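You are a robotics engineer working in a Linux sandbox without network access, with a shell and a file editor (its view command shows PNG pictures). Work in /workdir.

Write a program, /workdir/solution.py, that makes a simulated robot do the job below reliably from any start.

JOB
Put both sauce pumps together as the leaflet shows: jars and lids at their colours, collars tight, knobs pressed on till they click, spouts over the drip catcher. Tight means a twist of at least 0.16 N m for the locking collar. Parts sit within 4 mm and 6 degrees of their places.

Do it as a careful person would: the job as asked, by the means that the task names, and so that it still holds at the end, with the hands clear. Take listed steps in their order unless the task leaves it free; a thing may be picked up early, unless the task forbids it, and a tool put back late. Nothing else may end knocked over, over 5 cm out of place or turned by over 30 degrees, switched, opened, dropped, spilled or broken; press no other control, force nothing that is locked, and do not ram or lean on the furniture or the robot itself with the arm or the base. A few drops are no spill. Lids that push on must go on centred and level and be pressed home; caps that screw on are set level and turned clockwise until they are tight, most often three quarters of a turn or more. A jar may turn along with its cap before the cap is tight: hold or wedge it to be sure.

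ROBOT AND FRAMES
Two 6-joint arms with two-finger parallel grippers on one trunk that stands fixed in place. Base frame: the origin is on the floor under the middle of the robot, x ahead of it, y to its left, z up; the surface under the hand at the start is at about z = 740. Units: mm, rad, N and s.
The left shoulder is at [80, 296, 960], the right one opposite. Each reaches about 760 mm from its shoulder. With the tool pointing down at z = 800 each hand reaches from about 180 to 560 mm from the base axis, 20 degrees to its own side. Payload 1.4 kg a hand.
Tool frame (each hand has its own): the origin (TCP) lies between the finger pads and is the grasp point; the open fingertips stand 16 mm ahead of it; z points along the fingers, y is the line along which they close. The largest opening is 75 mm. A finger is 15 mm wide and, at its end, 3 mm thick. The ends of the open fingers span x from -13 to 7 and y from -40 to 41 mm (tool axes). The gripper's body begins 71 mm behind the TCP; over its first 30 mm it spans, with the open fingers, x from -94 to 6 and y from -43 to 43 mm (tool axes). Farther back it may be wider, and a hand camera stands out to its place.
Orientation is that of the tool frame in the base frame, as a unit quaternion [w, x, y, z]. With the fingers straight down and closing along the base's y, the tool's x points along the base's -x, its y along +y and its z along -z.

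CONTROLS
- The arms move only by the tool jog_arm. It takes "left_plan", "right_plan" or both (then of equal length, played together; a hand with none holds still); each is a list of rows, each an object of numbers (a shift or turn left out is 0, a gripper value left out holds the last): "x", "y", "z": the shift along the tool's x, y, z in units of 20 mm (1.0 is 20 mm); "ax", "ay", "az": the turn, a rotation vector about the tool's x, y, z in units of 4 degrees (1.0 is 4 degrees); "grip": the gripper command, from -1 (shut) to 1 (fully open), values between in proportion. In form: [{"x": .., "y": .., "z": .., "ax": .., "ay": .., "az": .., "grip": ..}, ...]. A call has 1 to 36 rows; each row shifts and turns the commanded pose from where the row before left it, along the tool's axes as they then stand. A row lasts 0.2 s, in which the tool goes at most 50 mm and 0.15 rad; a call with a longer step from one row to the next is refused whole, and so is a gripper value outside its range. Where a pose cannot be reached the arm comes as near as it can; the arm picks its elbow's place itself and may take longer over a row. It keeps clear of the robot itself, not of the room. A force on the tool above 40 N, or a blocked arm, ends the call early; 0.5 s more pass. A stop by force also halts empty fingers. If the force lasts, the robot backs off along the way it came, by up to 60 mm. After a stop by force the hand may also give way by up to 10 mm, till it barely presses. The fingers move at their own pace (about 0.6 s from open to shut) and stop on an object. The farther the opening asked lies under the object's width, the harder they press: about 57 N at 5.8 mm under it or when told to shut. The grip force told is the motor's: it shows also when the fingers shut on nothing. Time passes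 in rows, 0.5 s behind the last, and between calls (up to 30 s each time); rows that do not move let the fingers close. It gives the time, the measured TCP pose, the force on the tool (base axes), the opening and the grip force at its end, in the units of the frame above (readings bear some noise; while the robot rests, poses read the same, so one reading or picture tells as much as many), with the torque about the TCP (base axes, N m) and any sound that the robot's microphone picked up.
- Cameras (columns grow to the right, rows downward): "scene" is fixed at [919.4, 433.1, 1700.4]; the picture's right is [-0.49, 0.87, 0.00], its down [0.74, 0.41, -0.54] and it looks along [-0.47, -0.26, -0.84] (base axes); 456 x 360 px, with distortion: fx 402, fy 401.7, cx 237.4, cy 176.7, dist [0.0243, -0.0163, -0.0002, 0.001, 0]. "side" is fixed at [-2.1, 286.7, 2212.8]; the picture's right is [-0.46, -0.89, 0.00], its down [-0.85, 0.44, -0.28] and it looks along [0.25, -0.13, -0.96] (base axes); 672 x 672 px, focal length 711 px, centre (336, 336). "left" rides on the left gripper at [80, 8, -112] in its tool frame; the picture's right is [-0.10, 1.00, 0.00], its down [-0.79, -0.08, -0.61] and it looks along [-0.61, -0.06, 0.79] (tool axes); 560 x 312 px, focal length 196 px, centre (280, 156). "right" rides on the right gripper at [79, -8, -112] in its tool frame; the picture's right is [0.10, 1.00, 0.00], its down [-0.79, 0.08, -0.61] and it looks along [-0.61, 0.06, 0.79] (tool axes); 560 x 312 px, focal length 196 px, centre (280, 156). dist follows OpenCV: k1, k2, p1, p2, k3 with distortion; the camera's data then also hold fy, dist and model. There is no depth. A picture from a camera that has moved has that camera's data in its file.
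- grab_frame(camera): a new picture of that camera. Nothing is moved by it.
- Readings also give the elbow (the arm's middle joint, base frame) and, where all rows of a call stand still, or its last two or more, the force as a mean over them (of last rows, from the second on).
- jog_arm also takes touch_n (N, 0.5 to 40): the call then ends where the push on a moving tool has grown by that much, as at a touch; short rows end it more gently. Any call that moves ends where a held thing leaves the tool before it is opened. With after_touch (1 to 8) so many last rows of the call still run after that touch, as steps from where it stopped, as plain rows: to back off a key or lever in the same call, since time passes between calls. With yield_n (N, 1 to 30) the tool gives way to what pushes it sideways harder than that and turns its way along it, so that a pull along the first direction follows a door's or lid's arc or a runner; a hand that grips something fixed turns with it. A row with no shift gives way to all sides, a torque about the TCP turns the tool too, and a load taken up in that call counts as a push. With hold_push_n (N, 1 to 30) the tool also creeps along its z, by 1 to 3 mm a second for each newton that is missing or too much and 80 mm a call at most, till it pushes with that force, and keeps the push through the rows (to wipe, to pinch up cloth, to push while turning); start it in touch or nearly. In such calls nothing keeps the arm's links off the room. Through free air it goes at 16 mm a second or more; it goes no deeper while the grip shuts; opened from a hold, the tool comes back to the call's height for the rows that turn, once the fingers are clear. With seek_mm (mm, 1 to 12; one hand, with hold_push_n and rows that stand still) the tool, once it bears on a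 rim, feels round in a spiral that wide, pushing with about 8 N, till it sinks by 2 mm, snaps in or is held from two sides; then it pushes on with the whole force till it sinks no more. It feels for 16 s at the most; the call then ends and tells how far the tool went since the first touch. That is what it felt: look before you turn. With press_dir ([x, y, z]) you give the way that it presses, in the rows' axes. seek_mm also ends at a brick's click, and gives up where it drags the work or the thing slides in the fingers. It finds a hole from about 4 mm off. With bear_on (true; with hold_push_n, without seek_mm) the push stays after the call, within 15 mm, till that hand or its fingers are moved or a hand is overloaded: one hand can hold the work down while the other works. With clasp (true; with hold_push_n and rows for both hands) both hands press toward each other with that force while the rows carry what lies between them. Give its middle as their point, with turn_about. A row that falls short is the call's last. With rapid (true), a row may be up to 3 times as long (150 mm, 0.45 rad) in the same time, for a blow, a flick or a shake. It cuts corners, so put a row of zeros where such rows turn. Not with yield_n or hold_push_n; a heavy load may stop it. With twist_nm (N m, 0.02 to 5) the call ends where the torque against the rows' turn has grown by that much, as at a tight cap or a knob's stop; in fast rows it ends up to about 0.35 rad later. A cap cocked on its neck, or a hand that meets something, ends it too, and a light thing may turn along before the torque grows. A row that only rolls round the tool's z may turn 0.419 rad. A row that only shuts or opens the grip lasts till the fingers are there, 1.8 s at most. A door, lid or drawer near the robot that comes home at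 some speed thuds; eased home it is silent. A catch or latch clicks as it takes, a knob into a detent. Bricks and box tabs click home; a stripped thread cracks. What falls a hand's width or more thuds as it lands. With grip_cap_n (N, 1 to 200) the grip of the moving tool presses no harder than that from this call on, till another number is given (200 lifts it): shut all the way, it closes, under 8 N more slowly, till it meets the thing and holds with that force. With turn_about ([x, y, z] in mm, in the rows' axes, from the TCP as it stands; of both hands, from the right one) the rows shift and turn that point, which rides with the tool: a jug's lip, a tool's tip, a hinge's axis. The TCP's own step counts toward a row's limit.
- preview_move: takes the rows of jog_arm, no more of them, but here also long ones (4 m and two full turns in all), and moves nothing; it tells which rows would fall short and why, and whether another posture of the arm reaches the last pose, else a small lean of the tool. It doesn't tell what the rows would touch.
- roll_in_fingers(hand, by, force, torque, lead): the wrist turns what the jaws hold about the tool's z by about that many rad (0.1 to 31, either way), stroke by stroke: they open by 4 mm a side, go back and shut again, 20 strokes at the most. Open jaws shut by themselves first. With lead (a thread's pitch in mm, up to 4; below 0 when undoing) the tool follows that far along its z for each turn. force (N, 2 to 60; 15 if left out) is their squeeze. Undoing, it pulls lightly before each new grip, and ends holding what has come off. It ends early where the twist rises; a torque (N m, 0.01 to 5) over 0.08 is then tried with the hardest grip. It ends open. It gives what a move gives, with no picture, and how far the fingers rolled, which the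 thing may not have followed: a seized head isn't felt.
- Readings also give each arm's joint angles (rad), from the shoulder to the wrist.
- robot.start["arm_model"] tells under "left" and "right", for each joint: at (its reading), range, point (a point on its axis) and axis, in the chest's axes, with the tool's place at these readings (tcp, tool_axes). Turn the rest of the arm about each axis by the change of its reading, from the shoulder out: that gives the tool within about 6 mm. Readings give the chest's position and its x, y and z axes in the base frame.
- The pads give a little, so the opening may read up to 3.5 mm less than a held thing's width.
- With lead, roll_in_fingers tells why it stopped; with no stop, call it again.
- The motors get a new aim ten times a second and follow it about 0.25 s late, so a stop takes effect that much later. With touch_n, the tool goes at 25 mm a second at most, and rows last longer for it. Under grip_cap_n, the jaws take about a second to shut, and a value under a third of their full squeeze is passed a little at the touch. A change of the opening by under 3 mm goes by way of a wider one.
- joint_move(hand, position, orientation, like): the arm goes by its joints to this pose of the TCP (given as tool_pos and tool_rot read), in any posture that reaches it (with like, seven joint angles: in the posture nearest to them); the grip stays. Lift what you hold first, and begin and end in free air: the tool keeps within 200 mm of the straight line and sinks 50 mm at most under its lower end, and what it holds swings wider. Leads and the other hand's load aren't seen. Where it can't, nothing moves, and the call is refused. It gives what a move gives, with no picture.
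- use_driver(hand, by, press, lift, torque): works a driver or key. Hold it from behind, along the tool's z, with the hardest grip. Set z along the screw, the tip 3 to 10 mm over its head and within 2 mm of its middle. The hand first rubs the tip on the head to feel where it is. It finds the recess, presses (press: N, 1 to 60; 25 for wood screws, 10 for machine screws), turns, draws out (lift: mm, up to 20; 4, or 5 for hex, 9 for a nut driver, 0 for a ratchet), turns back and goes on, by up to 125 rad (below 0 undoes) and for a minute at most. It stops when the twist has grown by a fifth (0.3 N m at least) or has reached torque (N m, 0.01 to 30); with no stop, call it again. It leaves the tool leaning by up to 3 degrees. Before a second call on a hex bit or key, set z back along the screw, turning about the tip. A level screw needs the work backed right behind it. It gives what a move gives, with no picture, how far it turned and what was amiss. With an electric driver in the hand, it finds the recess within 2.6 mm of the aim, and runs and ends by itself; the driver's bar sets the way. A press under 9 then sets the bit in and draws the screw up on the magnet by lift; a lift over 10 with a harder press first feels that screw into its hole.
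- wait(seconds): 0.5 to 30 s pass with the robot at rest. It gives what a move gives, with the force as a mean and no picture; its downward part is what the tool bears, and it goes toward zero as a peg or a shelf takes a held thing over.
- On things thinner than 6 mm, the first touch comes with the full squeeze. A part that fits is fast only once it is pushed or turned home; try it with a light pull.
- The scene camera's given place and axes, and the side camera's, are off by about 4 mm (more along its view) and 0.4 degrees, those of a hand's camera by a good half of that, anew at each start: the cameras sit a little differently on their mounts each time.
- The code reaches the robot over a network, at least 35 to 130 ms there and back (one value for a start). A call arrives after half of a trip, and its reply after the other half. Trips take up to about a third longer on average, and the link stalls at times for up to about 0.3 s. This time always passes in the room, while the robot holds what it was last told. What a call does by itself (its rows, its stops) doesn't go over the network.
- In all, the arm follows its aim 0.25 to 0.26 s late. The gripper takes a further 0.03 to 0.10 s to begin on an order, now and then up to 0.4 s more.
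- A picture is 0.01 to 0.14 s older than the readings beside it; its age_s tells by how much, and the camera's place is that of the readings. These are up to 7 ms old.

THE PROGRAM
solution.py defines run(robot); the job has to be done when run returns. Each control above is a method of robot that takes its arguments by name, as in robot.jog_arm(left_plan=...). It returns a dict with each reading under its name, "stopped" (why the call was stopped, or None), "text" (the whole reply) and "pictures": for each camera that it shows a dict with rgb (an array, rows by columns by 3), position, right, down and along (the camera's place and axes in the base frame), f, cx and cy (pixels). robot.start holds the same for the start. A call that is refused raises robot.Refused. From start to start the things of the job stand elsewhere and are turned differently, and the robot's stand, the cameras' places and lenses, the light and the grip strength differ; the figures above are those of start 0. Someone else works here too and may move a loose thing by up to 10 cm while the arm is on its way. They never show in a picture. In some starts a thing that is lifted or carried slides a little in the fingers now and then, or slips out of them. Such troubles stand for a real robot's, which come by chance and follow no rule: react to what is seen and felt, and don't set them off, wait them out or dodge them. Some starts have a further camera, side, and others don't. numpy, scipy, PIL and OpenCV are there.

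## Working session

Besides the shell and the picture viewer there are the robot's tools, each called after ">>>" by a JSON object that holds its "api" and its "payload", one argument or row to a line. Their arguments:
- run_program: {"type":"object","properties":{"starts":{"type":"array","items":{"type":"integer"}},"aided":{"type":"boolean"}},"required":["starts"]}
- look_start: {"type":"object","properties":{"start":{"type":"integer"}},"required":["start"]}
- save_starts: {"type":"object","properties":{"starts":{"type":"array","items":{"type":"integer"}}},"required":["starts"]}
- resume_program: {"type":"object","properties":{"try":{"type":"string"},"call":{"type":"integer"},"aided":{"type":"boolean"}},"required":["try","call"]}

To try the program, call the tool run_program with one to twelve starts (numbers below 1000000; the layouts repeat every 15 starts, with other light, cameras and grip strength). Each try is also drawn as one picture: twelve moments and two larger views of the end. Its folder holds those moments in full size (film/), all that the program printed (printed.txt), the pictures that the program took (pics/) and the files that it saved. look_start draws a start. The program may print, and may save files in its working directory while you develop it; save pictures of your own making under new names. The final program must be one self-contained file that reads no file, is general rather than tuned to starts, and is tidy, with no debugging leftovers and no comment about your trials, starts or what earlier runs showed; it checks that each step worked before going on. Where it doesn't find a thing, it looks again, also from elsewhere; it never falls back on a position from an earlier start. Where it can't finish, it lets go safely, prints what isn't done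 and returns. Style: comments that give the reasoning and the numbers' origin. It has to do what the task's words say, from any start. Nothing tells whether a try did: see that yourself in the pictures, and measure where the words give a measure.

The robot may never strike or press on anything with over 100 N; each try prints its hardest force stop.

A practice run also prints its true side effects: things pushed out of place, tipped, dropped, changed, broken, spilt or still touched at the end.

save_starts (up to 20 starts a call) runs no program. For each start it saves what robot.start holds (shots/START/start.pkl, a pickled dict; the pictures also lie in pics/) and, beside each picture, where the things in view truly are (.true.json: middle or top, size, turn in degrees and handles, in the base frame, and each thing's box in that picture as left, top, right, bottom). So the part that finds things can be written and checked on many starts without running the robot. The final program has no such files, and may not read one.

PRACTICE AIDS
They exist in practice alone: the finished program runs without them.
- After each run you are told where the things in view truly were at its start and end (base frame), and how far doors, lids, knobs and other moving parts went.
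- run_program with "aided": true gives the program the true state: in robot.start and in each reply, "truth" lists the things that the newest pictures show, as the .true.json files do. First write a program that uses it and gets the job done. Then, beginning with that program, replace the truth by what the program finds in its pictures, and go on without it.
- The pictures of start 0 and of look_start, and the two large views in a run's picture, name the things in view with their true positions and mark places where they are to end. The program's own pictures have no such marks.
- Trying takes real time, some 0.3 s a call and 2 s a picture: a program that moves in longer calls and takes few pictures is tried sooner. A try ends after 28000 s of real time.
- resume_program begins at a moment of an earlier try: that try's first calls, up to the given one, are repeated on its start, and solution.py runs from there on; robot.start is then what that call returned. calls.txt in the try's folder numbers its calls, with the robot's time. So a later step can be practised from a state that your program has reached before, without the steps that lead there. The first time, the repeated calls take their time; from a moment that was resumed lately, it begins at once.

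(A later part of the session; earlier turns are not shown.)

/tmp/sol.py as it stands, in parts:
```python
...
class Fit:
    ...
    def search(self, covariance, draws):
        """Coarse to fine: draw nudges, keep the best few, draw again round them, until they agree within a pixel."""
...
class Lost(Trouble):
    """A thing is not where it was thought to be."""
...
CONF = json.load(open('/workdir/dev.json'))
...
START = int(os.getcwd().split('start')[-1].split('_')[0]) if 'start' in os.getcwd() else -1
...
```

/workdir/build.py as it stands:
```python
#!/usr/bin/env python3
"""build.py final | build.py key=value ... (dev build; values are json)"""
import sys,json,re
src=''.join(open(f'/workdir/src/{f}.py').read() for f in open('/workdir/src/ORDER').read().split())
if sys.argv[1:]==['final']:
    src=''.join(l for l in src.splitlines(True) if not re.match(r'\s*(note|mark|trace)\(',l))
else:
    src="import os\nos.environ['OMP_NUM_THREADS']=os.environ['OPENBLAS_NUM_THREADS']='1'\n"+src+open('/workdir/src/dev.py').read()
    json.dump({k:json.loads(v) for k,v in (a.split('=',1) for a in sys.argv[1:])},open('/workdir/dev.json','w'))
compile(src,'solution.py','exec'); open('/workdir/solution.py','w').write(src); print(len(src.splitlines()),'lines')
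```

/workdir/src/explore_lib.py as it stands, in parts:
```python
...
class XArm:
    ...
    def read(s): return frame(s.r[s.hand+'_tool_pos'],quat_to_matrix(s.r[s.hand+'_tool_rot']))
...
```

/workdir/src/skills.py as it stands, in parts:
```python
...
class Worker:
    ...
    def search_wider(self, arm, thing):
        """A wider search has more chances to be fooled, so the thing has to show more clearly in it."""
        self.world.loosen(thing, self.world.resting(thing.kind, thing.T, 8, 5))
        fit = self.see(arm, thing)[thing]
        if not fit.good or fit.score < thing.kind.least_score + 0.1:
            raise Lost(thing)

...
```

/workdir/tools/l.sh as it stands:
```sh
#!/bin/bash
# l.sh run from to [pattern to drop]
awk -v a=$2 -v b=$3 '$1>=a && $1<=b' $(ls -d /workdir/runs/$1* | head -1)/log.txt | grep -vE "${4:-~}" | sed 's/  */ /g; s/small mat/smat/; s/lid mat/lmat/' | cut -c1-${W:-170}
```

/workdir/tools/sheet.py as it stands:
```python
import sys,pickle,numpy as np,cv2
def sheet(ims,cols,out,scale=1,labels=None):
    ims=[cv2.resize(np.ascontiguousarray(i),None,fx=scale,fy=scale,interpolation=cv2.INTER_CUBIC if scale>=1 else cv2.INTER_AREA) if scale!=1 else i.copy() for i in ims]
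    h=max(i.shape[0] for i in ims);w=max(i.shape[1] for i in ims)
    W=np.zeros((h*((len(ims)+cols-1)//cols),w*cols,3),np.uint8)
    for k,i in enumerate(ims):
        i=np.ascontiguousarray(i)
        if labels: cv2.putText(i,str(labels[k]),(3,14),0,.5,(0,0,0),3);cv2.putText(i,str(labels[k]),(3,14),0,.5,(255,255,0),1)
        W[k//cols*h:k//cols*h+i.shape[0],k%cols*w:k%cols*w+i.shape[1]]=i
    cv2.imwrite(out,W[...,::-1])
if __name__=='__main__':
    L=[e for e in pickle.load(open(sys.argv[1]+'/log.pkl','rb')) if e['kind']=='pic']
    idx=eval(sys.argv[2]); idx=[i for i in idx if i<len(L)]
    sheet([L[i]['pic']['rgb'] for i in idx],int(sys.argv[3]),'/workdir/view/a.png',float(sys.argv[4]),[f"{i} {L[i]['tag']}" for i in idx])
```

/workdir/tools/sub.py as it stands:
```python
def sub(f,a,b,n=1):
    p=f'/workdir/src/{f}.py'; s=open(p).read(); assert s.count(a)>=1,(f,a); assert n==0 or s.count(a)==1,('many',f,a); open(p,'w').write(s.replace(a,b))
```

View /workdir/view/a.png

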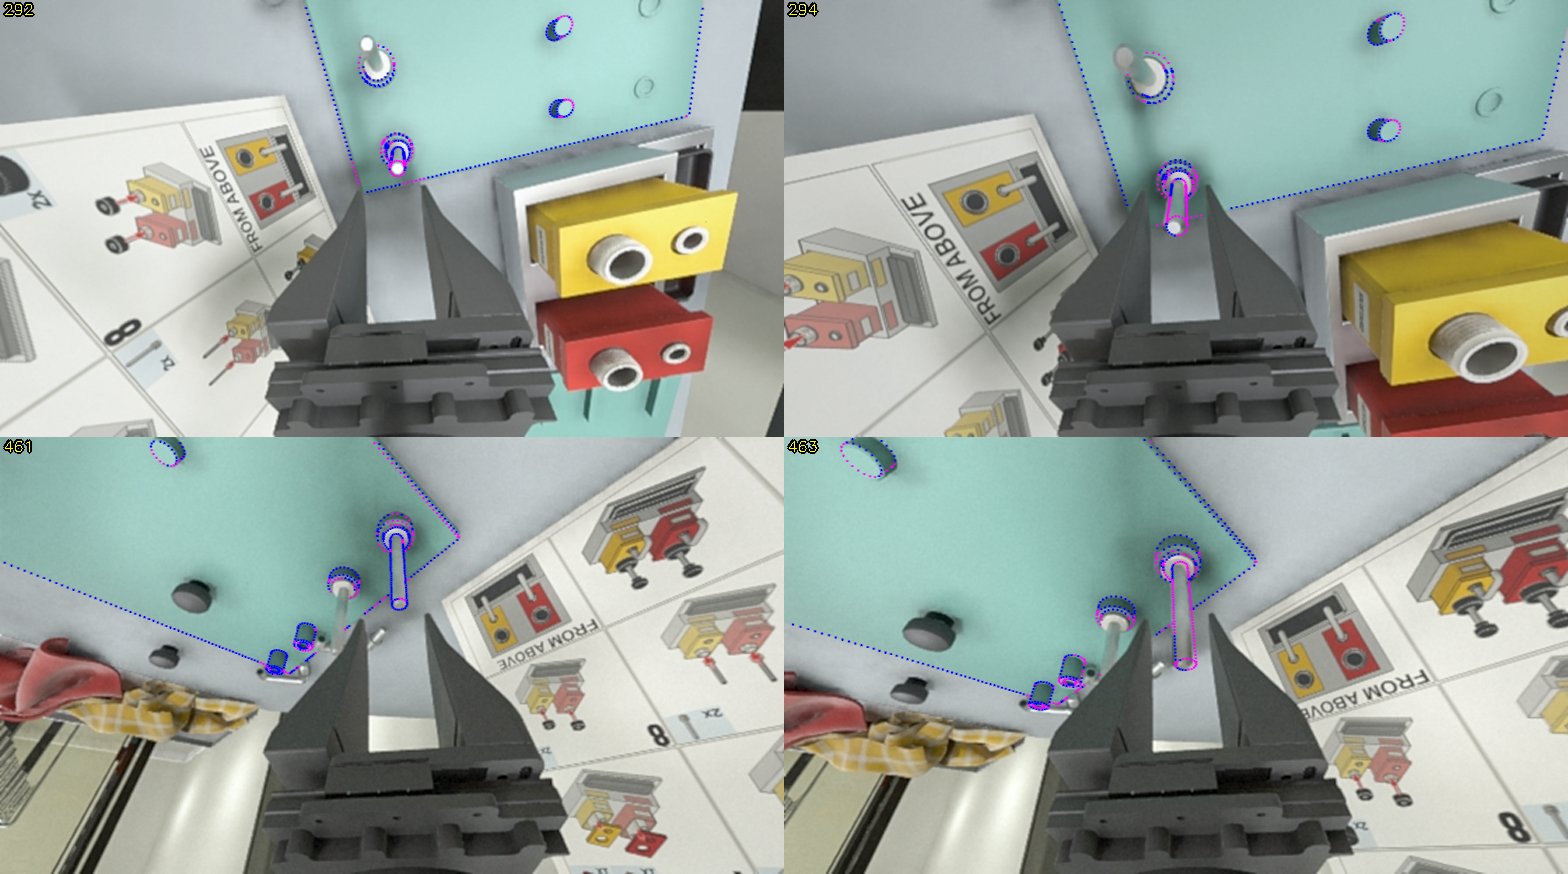

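```bash
cd /workdir; W=250 bash tools/l.sh 032_start17 640 699 | grep -v "press" | cut -c1-200 | tail -32; python3 tools/looks.py 032_start17 "[710,728,746,752,789,791]" 3 2.6 "(180,60,380,250)"
```

```text
 659 1054 fit smat:0.56/323/s0.9 knob:0.62/105/s0.2
 659 1054 change [ 0. 0.3 -0. ][-0. -0. 0.]
 660 1056 at [1.3 1. 2.1]
 661 1056 fit smat:0.55/213/s1.5 knob:0.49/101/s0.9
 661 1056 seen [1.1 1. 2.4]
 664 1060 settled [ 1.2 0.4 -0.5]
 665 1061 width 29.30 30.40 53.10
 667 1062 fit smat:0.55/231/s1.9 knob:0.56/68/s2.1
 667 1062 in hand [-1.2 0. 1.5][-0.2 2.6 0.2]
 669 1067 fit lmat:0.00/0! stand:0.78/150/s1.4 body:0.85/53/s0.5 red jar:0.44/12/s0.7! red lid:0.74/197/s2.3 plunger:0.53/53/s1.3 collar:0.44/139/s2.0 knob:0.56/68/s0.8
 671 1068 fit lmat:0.00/0! stand:0.82/192/s0.9 body:0.91/52/s0.2 red jar:0.38/11/s0.7! red lid:0.75/175/s1.0 plunger:0.76/34/s0.3 collar:0.46/134/s1.7 knob:0.56/68/s0.4
 673 1071 over [-0.2 -0.5 3.4]
 674 1073 sank 2 [-0.2 -0.2 0.4] [ 0.2 -0.7 2.6]
 675 1074 << jog_arm {'heard': 'snap'}
 675 1074 sank -4 [ 1.2 -3.9 4.7] [ 1. -0.1 5.4]
 678 1078 HEARD {'snap'}
 678 1078 MARK 16 cpu 92
 678 1078 LEG knob [ 386.1 -357.8 740.2] right True False 1.10 30.40
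 682 1084 fit smat:0.56/60/s2.3 knob:0.59/104/s1.1
 682 1084 change [-2. 0.3 1.2][-0. -0. 0.]
 683 1087 at [0.1 0.6 0.5]
 684 1087 fit smat:0.67/33/s1.2 knob:0.46/99/s1.2
 684 1087 seen [ 0.6 -0.1 0.2]
 684 1087 settled [ 0.6 -0.1 0.2]
 685 1088 width 29.10 30.40 53.10
 687 1090 fit smat:0.00/0! knob:0.50/70/s1.5
 687 1090 in hand [-0.7 0.1 2.1][-0.1 -1.7 0.1]
 689 1096 fit smat:0.00/0! stand:0.59/100/s2.2 body:0.00/0! yellow jar:0.00/0! yellow lid:0.70/84/s3.6 plunger:0.56/56/s0.7 collar:0.52/127/s0.9 knob:0.54/71/s1.3
 691 1098 fit smat:0.00/0! stand:0.52/80/s0.9 body:0.86/32/s1.0 yellow jar:0.66/10/s0.8! yellow lid:0.69/98/s1.7 plunger:0.65/50/s1.4 collar:0.51/124/s1.5 knob:0.50/71/s0.7
 694 1102 over [-0.1 -1.2 0.4]
 695 1103 sank 2 [ 0.1 -0.2 1.8] [2.5 1.3 0.7]
 696 1104 sank -4 [2.3 2.5 4.8] [2.1 0.9 3.1]
```

View /workdir/view/a.png

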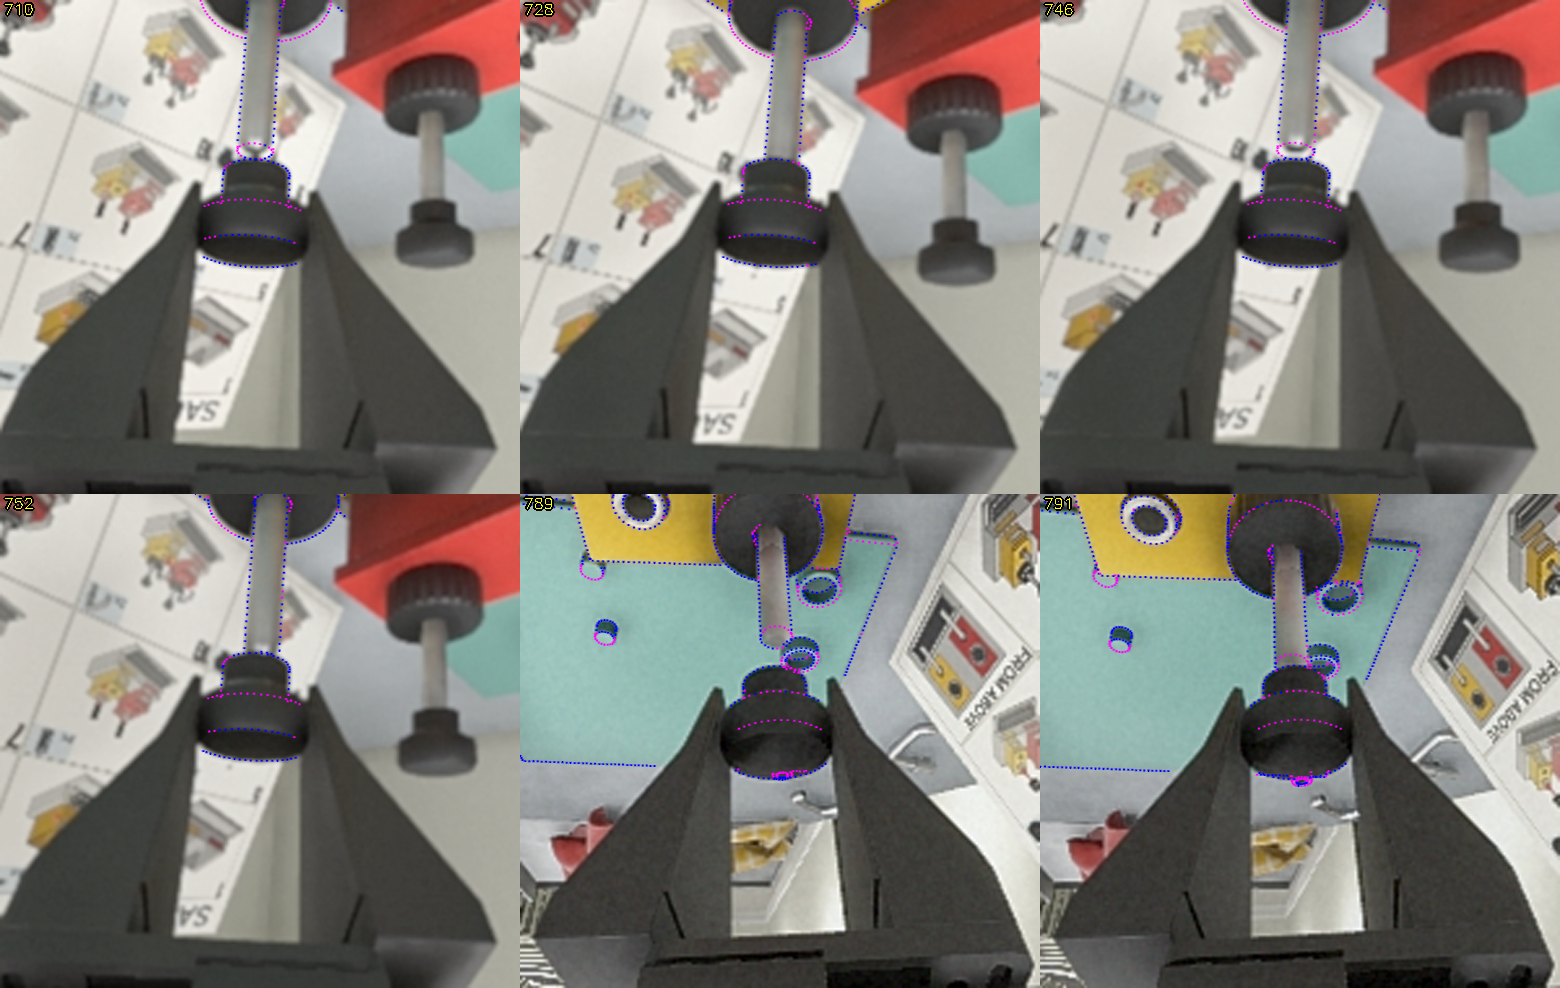

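```bash
cd /workdir; python3 - <<'EOF'
import glob,re
for f in sorted(glob.glob('runs/0[23]*/log.txt')):
    L=open(f).read().split('\n'); out=[]; on=False
    for l in L:
        if 'LEG' in l:
            on='LEG knob' in l and 'True' in l.split(']')[1].split()[1]
            if on: out.append([l.split(']')[1].split()[0][0]])
        elif on:
            if ' over ' in l: out[-1].append(0)
            if ' press ' in l: out[-1][-1]+=1
            if "'heard': 'snap'" in l: out[-1].append('snap')
    if out: print(f.split('/')[1],out)
EOF
```

```text
Traceback (most recent call last):
  File "<stdin>", line 6, in <module>
IndexError: list index out of range
```

```bash
cd /workdir; python3 - <<'EOF'
import glob,re
for f in sorted(glob.glob('runs/0[23]*/log.txt')):
    L=open(f).read().split('\n'); out=[]; on=False
    for l in L:
        if 'LEG' in l:
            m=re.search(r'LEG knob .*(left|right) True',l); on=bool(m)
            if on: out.append([m.group(1)[0]])
        elif on:
            if ' over ' in l: out[-1].append(0)
            if ' press ' in l and isinstance(out[-1][-1],int): out[-1][-1]+=1
            if "'heard': 'snap'" in l: out[-1].append('snap')
    if out: print(f.split('/')[1],out)
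EOF
```

```text
021_start6 [['r', 0, 'snap'], ['r', 0, 'snap']]
025_start10 [['r'], ['r', 1, 'snap'], ['r'], ['r', 0, 'snap']]
025_start11 [['l', 0, 'snap'], ['l', 0, 'snap']]
025_start12 [['l', 0, 'snap'], ['r', 0, 'snap']]
025_start14 [['r', 0, 'snap'], ['r', 0, 'snap']]
030_start0 [['l', 0, 'snap'], ['r', 1, 'snap']]
032_start17 [['l', 0, 'snap'], ['r', 10, 10, 10, 0, 10], ['l', 0, 'snap']]
032_start21 [['l', 0, 'snap'], ['r', 0, 'snap']]
032_start22 [['r', 0, 'snap'], ['r', 10, 10, 0, 'snap']]
032_start24 [['r', 1, 'snap'], ['r', 0, 'snap']]
```

```bash
cd /workdir/tools; python3 - <<'EOF'
from sub import sub
sub('skills',"fit.score < 0.7 * thing.kind.least_score:","fit.score < 0.45 * thing.kind.least_score:  # polished parts may show faintly")
sub('dev',"    resume = CONF.get('resume') if robot.start.get('time_s', 0) > 0 else None\n","""    resume = CONF.get('resume') if robot.start.get('time_s', 0) > 0 else None
    if resume and isinstance(resume[0], list): resume = next(r for r in resume if r[0].split('start')[1].split('_')[0] == str(START))
    if resume and len(resume) > 2: CONF['stop'] = resume[2]
""")
EOF
cd ..; ./build.py calls=1400 minutes=12 trace=0 resume='[["032_start16",462,13],["032_start18",238,5],["032_start28",675,15]]'
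```

```text
2898 lines
```

>>> {"api": "resume_program", "payload": {
  "try": "032_start18",
  "call": 238,
  "aided": true
}}

```text
start 18: the program ran to its end; ended at 739 s after 239 calls; force stops 0; side effects: none; picture: runs/034_start18/film.png
truly, at the start (base frame, mm): pump stand middle [488.0, 107.0, 766.0], turned -97.0 degrees; drip catcher middle [336.0, 548.0, 757.0], turned 91.0 degrees; red sauce jar middle [427.0, 420.0, 790.0], turned -90.0 degrees; pump body middle [676.0, 631.0, 792.0], turned 41.0 degrees; red jar lid middle [370.0, 295.0, 764.0], turned -90.0 degrees; valve ball middle [505.0, -38.0, 755.0], turned 101.0 degrees; pump spring middle [349.0, 199.0, 762.0], turned 138.0 degrees; pump plunger middle [550.0, -55.0, 792.0], turned -90.0 degrees; pump spout middle [498.0, -176.0, 756.0], turned -173.0 degrees; yellow sauce jar middle [485.0, 602.0, 782.0], turned -107.0 degrees; pump body middle [611.0, 434.0, 798.0], turned 124.0 degrees; yellow jar lid middle [513.0, 295.0, 764.0], turned -90.0 degrees; valve ball middle [280.0, 23.0, 747.0], turned 148.0 degrees; pump spring middle [314.0, 147.0, 762.0], turned -35.0 degrees; pump plunger middle [550.0, -125.0, 792.0], turned -90.0 degrees; pump spout middle [583.0, -277.0, 752.0], turned 122.0 degrees
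truly, at the end (base frame, mm): pump stand middle [396.0, 96.0, 766.0], turned -93.0 degrees; drip catcher middle [337.0, 98.0, 756.0], turned -93.0 degrees; red sauce jar middle [429.0, 144.0, 790.0], turned -93.0 degrees; pump body middle [426.0, 44.0, 804.0], turned -93.0 degrees; red jar lid middle [369.0, 292.0, 764.0], turned -93.0 degrees; valve ball middle [505.0, -38.0, 755.0], turned 101.0 degrees; pump spring middle [458.0, 524.0, 758.0], turned 98.0 degrees; pump plunger middle [550.0, -55.0, 792.0], turned -90.0 degrees; pump spout middle [498.0, -176.0, 756.0], turned -173.0 degrees; yellow sauce jar middle [426.0, 44.0, 790.0], turned -93.0 degrees; pump body middle [429.0, 145.0, 804.0], turned -93.0 degrees; yellow jar lid middle [513.0, 295.0, 764.0], turned -90.0 degrees; valve ball middle [309.0, 400.0, 755.0], turned -142.0 degrees; pump spring middle [339.0, -81.0, 770.0], turned 4.0 degrees; pump plunger middle [550.0, -125.0, 792.0], turned -90.0 degrees; pump spout middle [583.0, -277.0, 752.0], turned 122.0 degrees
```

```bash
cd /workdir; W=150 bash tools/l.sh 034_start18 0 2000 'LEG|TROUB|MARK|FOUND|SITS|<<|down|width|in hand|Error|line' | cut -c1-170
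```

```text
 281 438 fit lmat:0.67/105/s1.9 body:0.71/317/s1.0
 281 438 change [-1.6 1.6 0.6][ 0.1 -0.5 -0.2]
 282 441 at [-2.4 -2.3 -0.2]
 283 441 fit lmat:0.70/75/s0.7 body:0.61/274/s1.1
 283 441 seen [-2. -2.1 -0.7]
 286 444 settled [-0.5 -0.7 -0.9]
 289 447 fit lmat:0.64/82/s0.8 body:0.66/264/s0.5
 291 451 fit lmat:0.58/117/s1.8 body:0.66/262/s1.1
 296 456 fit lmat:0.54/129/s0.8 body:0.70/321/s1.0
 299 466 fit lmat:0.43/180/s0.7 body:0.52/306/s1.0
 299 466 change [-0. 1.2 -0.8][ 1. 1.7 -0.1]
 300 468 at [0.4 0.1 1.5]
 301 468 fit lmat:0.42/192/s1.1 body:0.53/253/s1.6
 301 468 seen [-0.1 1. 2. ]
 305 473 settled [1. 0.7 1.4]
 308 476 fit lmat:0.44/159/s1.5 body:0.49/204/s1.2
 351 554 fit lmat:0.48/184/s0.7 body:0.62/349/s0.5
 351 554 change [-0.9 -0.2 0.3][-0.4 0.4 -0.2]
 352 557 at [-1.1 -1. -0.2]
 353 557 fit lmat:0.47/167/s1.1 body:0.62/299/s0.6
 353 557 seen [-0.9 -1.6 -0.5]
 354 558 settled [-1.1 0.4 -0.6]
 357 561 fit lmat:0.49/181/s1.0 body:0.66/286/s0.7
 359 568 fit lmat:0.65/50/s1.4 body:0.57/269/s2.3
 364 574 fit lmat:0.64/53/s0.7 body:0.46/311/s1.1
 367 578 fit lmat:0.57/139/s1.6 body:0.69/389/s0.7
 367 578 change [1.5 1.2 0.7][ 0.3 -0.9 0.1]
 368 580 at [ 2.7 0.9 -0.5]
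 369 580 fit lmat:0.60/103/s1.0 body:0.62/394/s0.9
 369 580 seen [ 3.3 0.7 -0. ]
 373 585 settled [2.7 0.5 2.7]
 419 650 fit lmat:0.57/148/s1.5 body:0.66/394/s0.2
 419 650 change [ 0.5 0.1 -0.3][-0.1 -0.3 -0.2]
 420 652 at [-1.3 -0.5 0.4]
 421 652 fit lmat:0.56/114/s1.3 body:0.57/387/s0.5
 421 652 seen [-0.9 -0.6 0.6]
 421 652 settled [-0.9 -0.6 0.6]
 424 655 fit lmat:0.59/117/s1.4 body:0.55/363/s0.5
 426 662 fit lmat:0.00/0! stand:0.55/330/s1.2 body:0.61/363/s1.4 red jar:0.37/157/s2.1
 428 663 fit lmat:0.00/0! stand:0.54/326/s1.1 body:0.58/363/s0.8 red jar:0.30/89/s2.0
 428 663 over [0.8 0. 4. ]
 429 665 sank 73 [ 0.7 -0.1 11.1] [ 4. -0.8 4.5]
 430 673 circled [ 1.1 -2.2 0.1] [ 3.8 -2.6 -0.2]
 431 674 sank 64 [ 2.1 -1.1 0. ] [-1.1 0.1 1. ]
 432 677 sank -4 [ 1.5 -0.9 6.7] [-0.3 -1. 4.6]
 434 680 HEARD set()
 435 680 fit lmat:0.00/0! stand:0.53/349/s1.2 body:0.63/198/s0.8 red jar:0.59/253/s1.4
 438 688 fit lmat:0.00/0! body:0.55/383/s1.0
 438 688 change [-0.2 -1.2 -1.5][-0.5 0.7 -0.4]
 439 690 at [ 0.9 -0.8 3.5]
 440 690 fit lmat:0.00/0! body:0.52/292/s0.6
 440 690 seen [ 0.6 -1.3 3.5]
 443 694 settled [ 0.1 -0. -0.9]
 446 697 fit lmat:0.00/0! body:0.59/302/s1.1
 448 701 fit lmat:0.42/147/s1.4 body:0.58/306/s0.6
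 453 707 fit lmat:0.40/181/s1.1 body:0.56/363/s1.1
 456 711 fit lmat:0.50/169/s1.3 body:0.63/402/s0.3
 456 711 change [ 0.1 -0.6 0.1][-0.3 0.2 -0.3]
 457 714 at [2.5 1.5 1.5]
 458 714 fit lmat:0.50/136/s1.4 body:0.60/402/s2.1
 458 714 seen [3. 1.3 1.9]
 460 716 settled [0.4 1.1 0.4]
 463 719 fit lmat:0.48/137/s0.4 body:0.66/374/s0.3
 465 725 fit smat:0.50/312/s0.9 stand:0.82/90/s1.7 body:0.33/372/s1.6! yellow jar:0.63/140/s1.5
 466 725 fit smat:0.50/312/s0.6 body:0.52/368/s0.8
 468 727 fit smat:0.52/276/s1.1 stand:0.82/98/s0.8 body:0.52/367/s0.6 yellow jar:0.58/132/s0.7
 471 731 over [-1.3 -0.4 3.8]
 472 732 sank 73 [ 0.6 0.6 -1.2] [ 1.6 -0.3 -0.9]
 473 734 sank 64 [ 0.2 -0.8 0.4] [ 3.6 -1.6 -0.4]
 474 736 sank -4 [ 0.6 -1.1 5.1] [0.7 0.2 4.2]
 476 739 HEARD set()
 477 739 fit smat:0.48/378/s0.7 stand:0.76/123/s0.9 body:0.61/198/s0.5 yellow jar:0.61/248/s0.7
 477 739 END cpu 84 MB 388
```

>>> {"api": "resume_program", "payload": {
  "try": "032_start16",
  "call": 462,
  "aided": true
}}

```text
start 16: the program ran to its end; ended at 899 s after 96 calls; force stops 0; side effects: pu plunger0 is still touched; picture: runs/035_start16/film.png
truly, at the start (base frame, mm): pump stand middle [558.0, 174.0, 766.0], turned -89.0 degrees; drip catcher middle [377.0, 505.0, 757.0], turned -90.0 degrees; red sauce jar middle [489.0, 528.0, 790.0], turned -19.0 degrees; pump body middle [620.0, 633.0, 797.0], turned 38.0 degrees; red jar lid middle [420.0, 345.0, 764.0], turned -90.0 degrees; valve ball middle [365.0, 114.0, 747.0], turned -93.0 degrees; pump spring middle [360.0, 152.0, 762.0], turned -72.0 degrees; pump plunger middle [600.0, -5.0, 792.0], turned -90.0 degrees; pump spout middle [566.0, -183.0, 756.0], turned 14.0 degrees; yellow sauce jar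 middle [485.0, 676.0, 782.0], turned 142.0 degrees; pump body middle [671.0, 499.0, 796.0], turned -4.0 degrees; yellow jar lid middle [563.0, 345.0, 764.0], turned -90.0 degrees; valve ball middle [467.0, -23.0, 755.0], turned -2.0 degrees; pump spring middle [495.0, -90.0, 770.0], turned 102.0 degrees; pump plunger middle [600.0, -75.0, 792.0], turned -90.0 degrees; pump spout middle [616.0, -327.0, 748.0], turned 175.0 degrees
truly, at the end (base frame, mm): pump stand middle [415.0, 165.0, 766.0], turned -87.0 degrees; drip catcher middle [356.0, 160.0, 756.0], turned -87.0 degrees; red sauce jar middle [443.0, 216.0, 790.0], turned -87.0 degrees; pump body middle [448.0, 117.0, 804.0], turned -87.0 degrees; red jar lid middle [441.0, 214.0, 837.0], turned -87.0 degrees; valve ball middle [461.0, 216.0, 767.0], turned 153.0 degrees; pump spring middle [462.0, 216.0, 800.0], turned 94.0 degrees; pump plunger middle [509.0, 481.0, 776.0], turned 29.0 degrees; pump spout middle [566.0, -183.0, 756.0], turned 14.0 degrees; yellow sauce jar middle [449.0, 116.0, 790.0], turned 93.0 degrees; pump body middle [442.0, 215.0, 804.0], turned -87.0 degrees; yellow jar lid middle [449.0, 116.0, 837.0], turned -88.0 degrees; valve ball middle [468.0, 117.0, 767.0], turned 2.0 degrees; pump spring middle [469.0, 118.0, 800.0], turned 149.0 degrees; pump plunger middle [600.0, -75.0, 792.0], turned -90.0 degrees; pump spout middle [616.0, -327.0, 748.0], turned 175.0 degrees
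```

>>> {"api": "resume_program", "payload": {
  "try": "032_start28",
  "call": 675,
  "aided": true
}}

```text
start 28: the program ran to its end; ended at 1085 s after 0 calls; force stops 0; side effects: none; picture: runs/036_start28/film.png
truly, at the start (base frame, mm): pump stand middle [296.0, 118.0, 766.0], turned -18.0 degrees; drip catcher middle [183.0, 488.0, 755.0], turned 87.0 degrees; red sauce jar middle [327.0, 420.0, 790.0], turned -90.0 degrees; pump body middle [606.0, 552.0, 792.0], turned 152.0 degrees; red jar lid middle [270.0, 295.0, 764.0], turned -90.0 degrees; valve ball middle [174.0, -32.0, 747.0], turned -65.0 degrees; pump spring middle [220.0, -382.0, 762.0], turned 52.0 degrees; pump plunger middle [450.0, -55.0, 792.0], turned -90.0 degrees; pump spout middle [505.0, -190.0, 754.0], turned 164.0 degrees; yellow sauce jar middle [288.0, 636.0, 782.0], turned -71.0 degrees; pump body middle [484.0, 437.0, 800.0], turned 152.0 degrees; yellow jar lid middle [413.0, 295.0, 764.0], turned -90.0 degrees; valve ball middle [266.0, -60.0, 755.0], turned -174.0 degrees; pump spring middle [498.0, 159.0, 762.0], turned -12.0 degrees; pump plunger middle [450.0, -125.0, 792.0], turned -90.0 degrees; pump spout middle [483.0, -320.0, 750.0], turned 121.0 degrees
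truly, at the end (base frame, mm): pump stand middle [296.0, 118.0, 766.0], turned -18.0 degrees; drip catcher middle [278.0, 59.0, 756.0], turned -18.0 degrees; red sauce jar middle [258.0, 163.0, 790.0], turned 161.0 degrees; pump body middle [354.0, 130.0, 804.0], turned -19.0 degrees; red jar lid middle [258.0, 163.0, 837.0], turned -19.0 degrees; pump spring middle [360.0, 149.0, 800.0], turned -146.0 degrees; pump plunger middle [264.0, 182.0, 867.0], turned 11.0 degrees; pump spout middle [504.0, -191.0, 754.0], turned 164.0 degrees; yellow sauce jar middle [354.0, 131.0, 790.0], turned 162.0 degrees; pump body middle [257.0, 163.0, 804.0], turned -19.0 degrees; yellow jar lid middle [354.0, 129.0, 837.0], turned -19.0 degrees; valve ball middle [264.0, 182.0, 767.0], turned 167.0 degrees; pump spring middle [263.0, 182.0, 800.0], turned -111.0 degrees; pump plunger middle [360.0, 149.0, 867.0], turned -28.0 degrees; pump spout middle [483.0, -320.0, 749.0], turned 120.0 degrees; locking collar middle [264.0, 182.0, 852.0], turned -73.0 degrees
```

```bash
cd /workdir; P='LEG|TROUB|MARK|FOUND|SITS|<<|down|width|in hand|Error|line|SLID'; for r in 034_start18 035_start16 036_start28; do echo $r; grep -E "$P" runs/$r/log.txt | cut -c1-150; done; tail -5 runs/036_start28/log.txt
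```

```text
034_start18
 277  404 FOUND in 25 missing [] loose redlid(360,296)t0 yellowlid(502,296)t0 stand(387,98)t0 body(663,633)t0 collar(288,-316)t18 collar(324,-214)t0 k
 277  404 MARK 3 cpu 36
 277  404 LEG body [337.3 534.9 773.7] left False False 4.70 19.00
 287  445 width 18.60 19.00 52.50
 289  447 in hand [ 1.4 -0.1  0.6][ 0.2  0.6 -0.3]
 293  454 down [0.  0.3 1.8]
 296  456 MARK 3 cpu 48
 296  456 LEG body [535.7 385.5 772.3] left False False 3.90 29.60
 306  475 width 29.40 29.60 51.80
 308  476 in hand [ 0.1 -0.   0.1][-0.7  0.7 -0.7]
 309  482    << jog_arm {'stopped': 'stopped in row 21 (left hand): the held thing left the tool'}
 309  482 TROUBLE the left arm was stopped: stopped in row 21 (left hand): the held thing left the tool; the commanded pose is now the measured one
 309  482 MARK 3 cpu 51
 310  484 TROUBLE the body was dropped
 310  484 MARK 3 cpu 51
 347  531 FOUND in 15 missing [] loose redlid(359,294)t0 yellowlid(503,297)t0 stand(387,98)t0 body(664,634)t0 collar(288,-316)t18 collar(324,-214)t0 k
 347  531 MARK 3 cpu 67
 347  531 LEG body [411.5 415.3 771.8] left False False 4.00 29.60
 355  560 width 29.20 29.60 52.30
 357  561 in hand [-0.4  0.   0.4][ 0.4 -0.4 -0.4]
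 361  571 down [-0.8  0.8  0.3]
 364  574 MARK 3 cpu 70
 364  574 LEG body [510.1 431.1 749.1] left True False 0.20 29.60
 374  587 width 28.60 29.60 51.90
 375  588 TROUBLE the body slipped out
 375  588 MARK 3 cpu 70
 375  588 TROUBLE the body was dropped
 375  588 MARK 3 cpu 70
 377  589    << jog_arm {'stopped': 'stopped in row 2 (left hand): the held thing left the tool'}
 377  589 TROUBLE the left arm was stopped: stopped in row 2 (left hand): the held thing left the tool; the commanded pose is now the measured one
 377  589 MARK 3 cpu 70
 415  639 FOUND in 7 missing [] loose redlid(359,294)t0 yellowlid(502,297)t0 stand(387,97)t0 body(664,635)t0 collar(288,-317)t18 collar(324,-215)t0 kn
 415  639 MARK 3 cpu 78
 415  639 LEG body [510.2 429.6 748.1] left True False 0.30 29.60
 422  654 width 29.40 29.60 51.90
 424  655 in hand [ 1.3 -0.2  1. ][-0.2  0.2  0.3]
 435  680 SITS 0.63 197.66 [0.1 0.6 0.8][ 0.3 -0.5  0.7]
 435  680 MARK 4 cpu 79
 435  680 LEG body [663.7 634.6 739. ] left False False 5.50 29.60
 444  696 width 29.40 29.60 52.50
 446  697 in hand [2.2 0.1 0.2][-0.4  0.8  0.1]
 450  704 down [1.2 0.7 0.3]
 453  707 MARK 4 cpu 83
 453  707 LEG body [331.5 490.9 749.3] left True False 0.40 29.60
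 461  718 width 29.20 29.60 51.90
 463  719 in hand [-1.1 -0.1  0.1][-0.1 -0.2 -0. ]
 477  739 SITS 0.61 198.41 [ 0.  -0.3  0.7][-0.3  0.2 -0. ]
 477  739 MARK 5 cpu 84
035_start16
 501  780 FOUND in 11 missing [] loose stand(417,163)t0 collar(329,-204)t15 collar(365,-137)t2 knob(476,-360)t0 knob(487,-176)t0 plunger(601,-78)t0 sp
 501  780 MARK 11 cpu 22
 501  780 LEG plunger [403.1 -58.5 759.4] left False False 6.20 9.80
 508  811 TROUBLE the plunger was lost from sight
 508  811 MARK 11 cpu 31
 544  862 FOUND in 8 missing [] loose stand(417,163)t0 collar(329,-204)t15 collar(365,-137)t2 knob(476,-360)t0 knob(487,-176)t0 plunger(601,-78)t0 spo
 544  862 MARK 11 cpu 39
 544  862 LEG plunger [398.9 -60.  759.2] left False False 6.40 9.80
 555  892 width 8.70 9.80 55.10
 557  894 in hand [-1.1  0.2 -0.8][0.5 3.3 0.2]
036_start28
 675 1084 LEG collar [ 180.9 -264.4  745.2] right False False 4.30 39.60
 675 1084 LEG collar [ 180.9 -264.4  745.2] right False False 4.30 39.60
 676 1084 END cpu 9 MB 82
```

```bash
cd /workdir; grep -E "^ 50[2-8]|^ 54[5-9]|^ 55" runs/035_start16/log.txt | cut -c1-150; python3 tools/looks.py 035_start16 "[507,508]" 2 1.4
```

```text
 505  806    fit small mat:0.58/333/s1.0 plunger:0.57/104/s1.1
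 505  806 change [-0.5 -1.2  1.1][ 0.2 -1.9  0.7]
 506  810 at [-2.6 -5.8  1.1]
 507  810    fit small mat:0.55/173/s1.6 plunger:0.09/69/s0.1!
 508  811 TROUBLE the plunger was lost from sight
 508  811 MARK 11 cpu 31
 548  884    fit small mat:0.63/322/s1.0 plunger:0.59/107/s0.4
 548  884 change [-0.3  0.   0.5][-0.   0.3 -0.1]
 549  886 at [ 1.4 -0.2  2.3]
 550  886    fit small mat:0.58/243/s1.7 plunger:0.65/100/s1.9
 550  886 seen [ 1.8 -0.1  1.7]
 554  891 settled [1.8 0.  1.7]
 555  892 width 8.70 9.80 55.10
 557  894    fit small mat:0.59/274/s1.8 plunger:0.67/57/s2.1
 557  894 in hand [-1.1  0.2 -0.8][0.5 3.3 0.2]
 559  899 END cpu 48 MB 370
```

View /workdir/view/a.png

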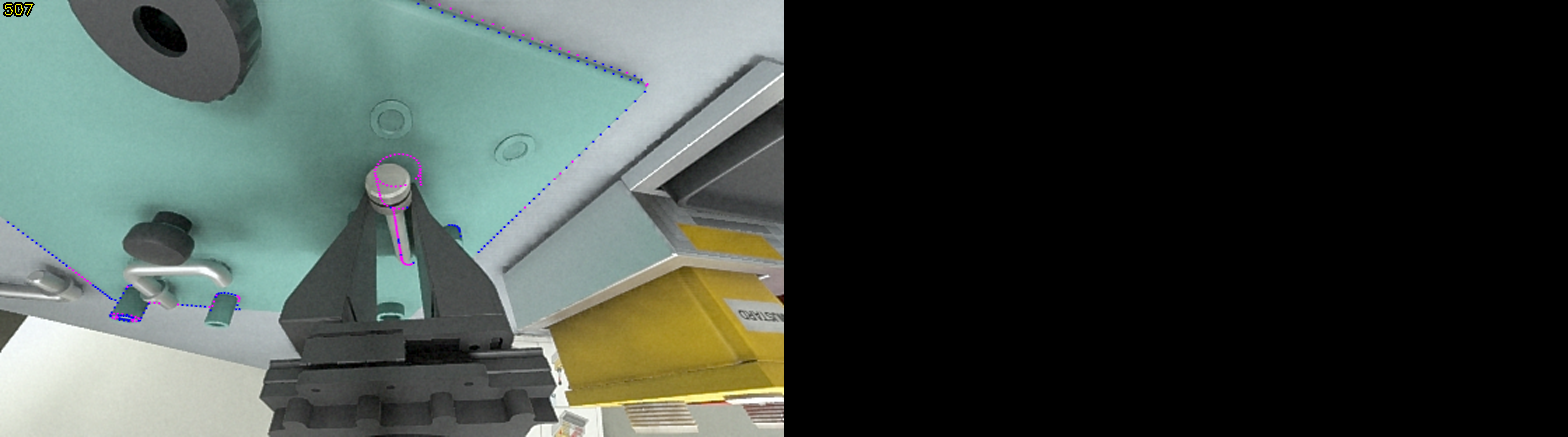

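```bash
cd /workdir/tools; python3 - <<'EOF'
from sub import sub
sub('skills',"""  # polished parts may show faintly
                raise Lost(thing)
""","""  # polished parts may show faintly
                self.search_wider(arm, thing)
""")
EOF
cd ..; ./build.py calls=830 minutes=20 trace=0 resume='[["032_start16",462,12],["032_start28",675,15]]'
```

```text
2898 lines
```

>>> {"api": "resume_program", "payload": {
  "try": "032_start28",
  "call": 675,
  "aided": true
}}

```text
start 28: the program ran to its end; ended at 1243 s after 97 calls; force stops 0; side effects: none; picture: runs/037_start28/film.png
truly, at the start (base frame, mm): pump stand middle [296.0, 118.0, 766.0], turned -18.0 degrees; drip catcher middle [183.0, 488.0, 755.0], turned 87.0 degrees; red sauce jar middle [327.0, 420.0, 790.0], turned -90.0 degrees; pump body middle [606.0, 552.0, 792.0], turned 152.0 degrees; red jar lid middle [270.0, 295.0, 764.0], turned -90.0 degrees; valve ball middle [174.0, -32.0, 747.0], turned -65.0 degrees; pump spring middle [220.0, -382.0, 762.0], turned 52.0 degrees; pump plunger middle [450.0, -55.0, 792.0], turned -90.0 degrees; pump spout middle [505.0, -190.0, 754.0], turned 164.0 degrees; yellow sauce jar middle [288.0, 636.0, 782.0], turned -71.0 degrees; pump body middle [484.0, 437.0, 800.0], turned 152.0 degrees; yellow jar lid middle [413.0, 295.0, 764.0], turned -90.0 degrees; valve ball middle [266.0, -60.0, 755.0], turned -174.0 degrees; pump spring middle [498.0, 159.0, 762.0], turned -12.0 degrees; pump plunger middle [450.0, -125.0, 792.0], turned -90.0 degrees; pump spout middle [483.0, -320.0, 750.0], turned 121.0 degrees
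truly, at the end (base frame, mm): pump stand middle [296.0, 118.0, 766.0], turned -18.0 degrees; drip catcher middle [278.0, 59.0, 756.0], turned -18.0 degrees; red sauce jar middle [258.0, 163.0, 790.0], turned 161.0 degrees; pump body middle [354.0, 130.0, 804.0], turned -19.0 degrees; red jar lid middle [258.0, 163.0, 837.0], turned -19.0 degrees; pump plunger middle [264.0, 182.0, 867.0], turned 11.0 degrees; pump spout middle [504.0, -191.0, 754.0], turned 164.0 degrees; yellow sauce jar middle [354.0, 131.0, 790.0], turned 162.0 degrees; pump body middle [257.0, 163.0, 804.0], turned -19.0 degrees; yellow jar lid middle [354.0, 129.0, 837.0], turned -18.0 degrees; pump plunger middle [360.0, 149.0, 867.0], turned -28.0 degrees; pump spout middle [483.0, -320.0, 749.0], turned 120.0 degrees; locking collar middle [264.0, 182.0, 852.0], turned -73.0 degrees; pump knob middle [350.0, -231.0, 760.0], turned 71.0 degrees; locking collar middle [360.0, 149.0, 858.0], turned 57.0 degrees; pump knob middle [353.0, -380.0, 752.0], turned 131.0 degrees
```

```bash
cd /workdir; P='LEG|TROUB|MARK|FOUND|SITS|<<|down|width|in hand|Error|line|SLID|settled| at '; for r in 037_start28; do echo $r; grep -E "$P" runs/$r/log.txt | cut -c1-190; done
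```

```text
037_start28
 675 1084 LEG collar [ 180.9 -264.4  745.2] right False False 4.30 39.60
 680 1101 at [-1.8  0.2  0.3]
 681 1101 settled [-1.2  0.  -0.3]
 682 1103 width 39.00 39.60 51.10
 684 1104 in hand [ 1.6 -0.   0.8][-0.   0.2  0. ]
 688 1112 down [ 0.5 -1.1 -1.8]
 691 1115 MARK 14 cpu 9
 691 1115 LEG collar [ 240.1 -202.1  762. ] left True False 1.10 39.60
 696 1124 TROUBLE the collar was lost from sight
 696 1124 MARK 14 cpu 9
 734 1177 FOUND in 6 missing [] loose stand(296,120)t1 knob(354,-380)t1 knob(351,-229)t1 spout(506,-187)t97 spout(484,-318)t98 collar(239,-201)t0
 734 1177 MARK 14 cpu 16
 734 1177 LEG collar [ 239.4 -200.8  748.3] right False False 1.70 39.60
 738 1190 at [-3.2 -0.4 -1.6]
 743 1196 settled [ 0.7 -0.2 -0.5]
 744 1197 width 39.90 39.60 50.40
 746 1199 in hand [ 0.3 -0.2 -0.1][ 0.  -2.1 -0.3]
 750 1207 down [-1.4 -1.2 -0.9]
 753 1209 MARK 14 cpu 18
 753 1209 LEG collar [238.  -82.1 748. ] left True False 0.20 39.60
 758 1220 at [1.7 0.2 1.3]
 760 1222 settled [ 0.4 -0.3 -0.8]
 761 1223 width 39.00 39.60 51.30
 763 1225 in hand [ 1.3 -0.   0.1][ 0.  -3.  -0.2]
 772 1242 MARK 15 cpu 20
```

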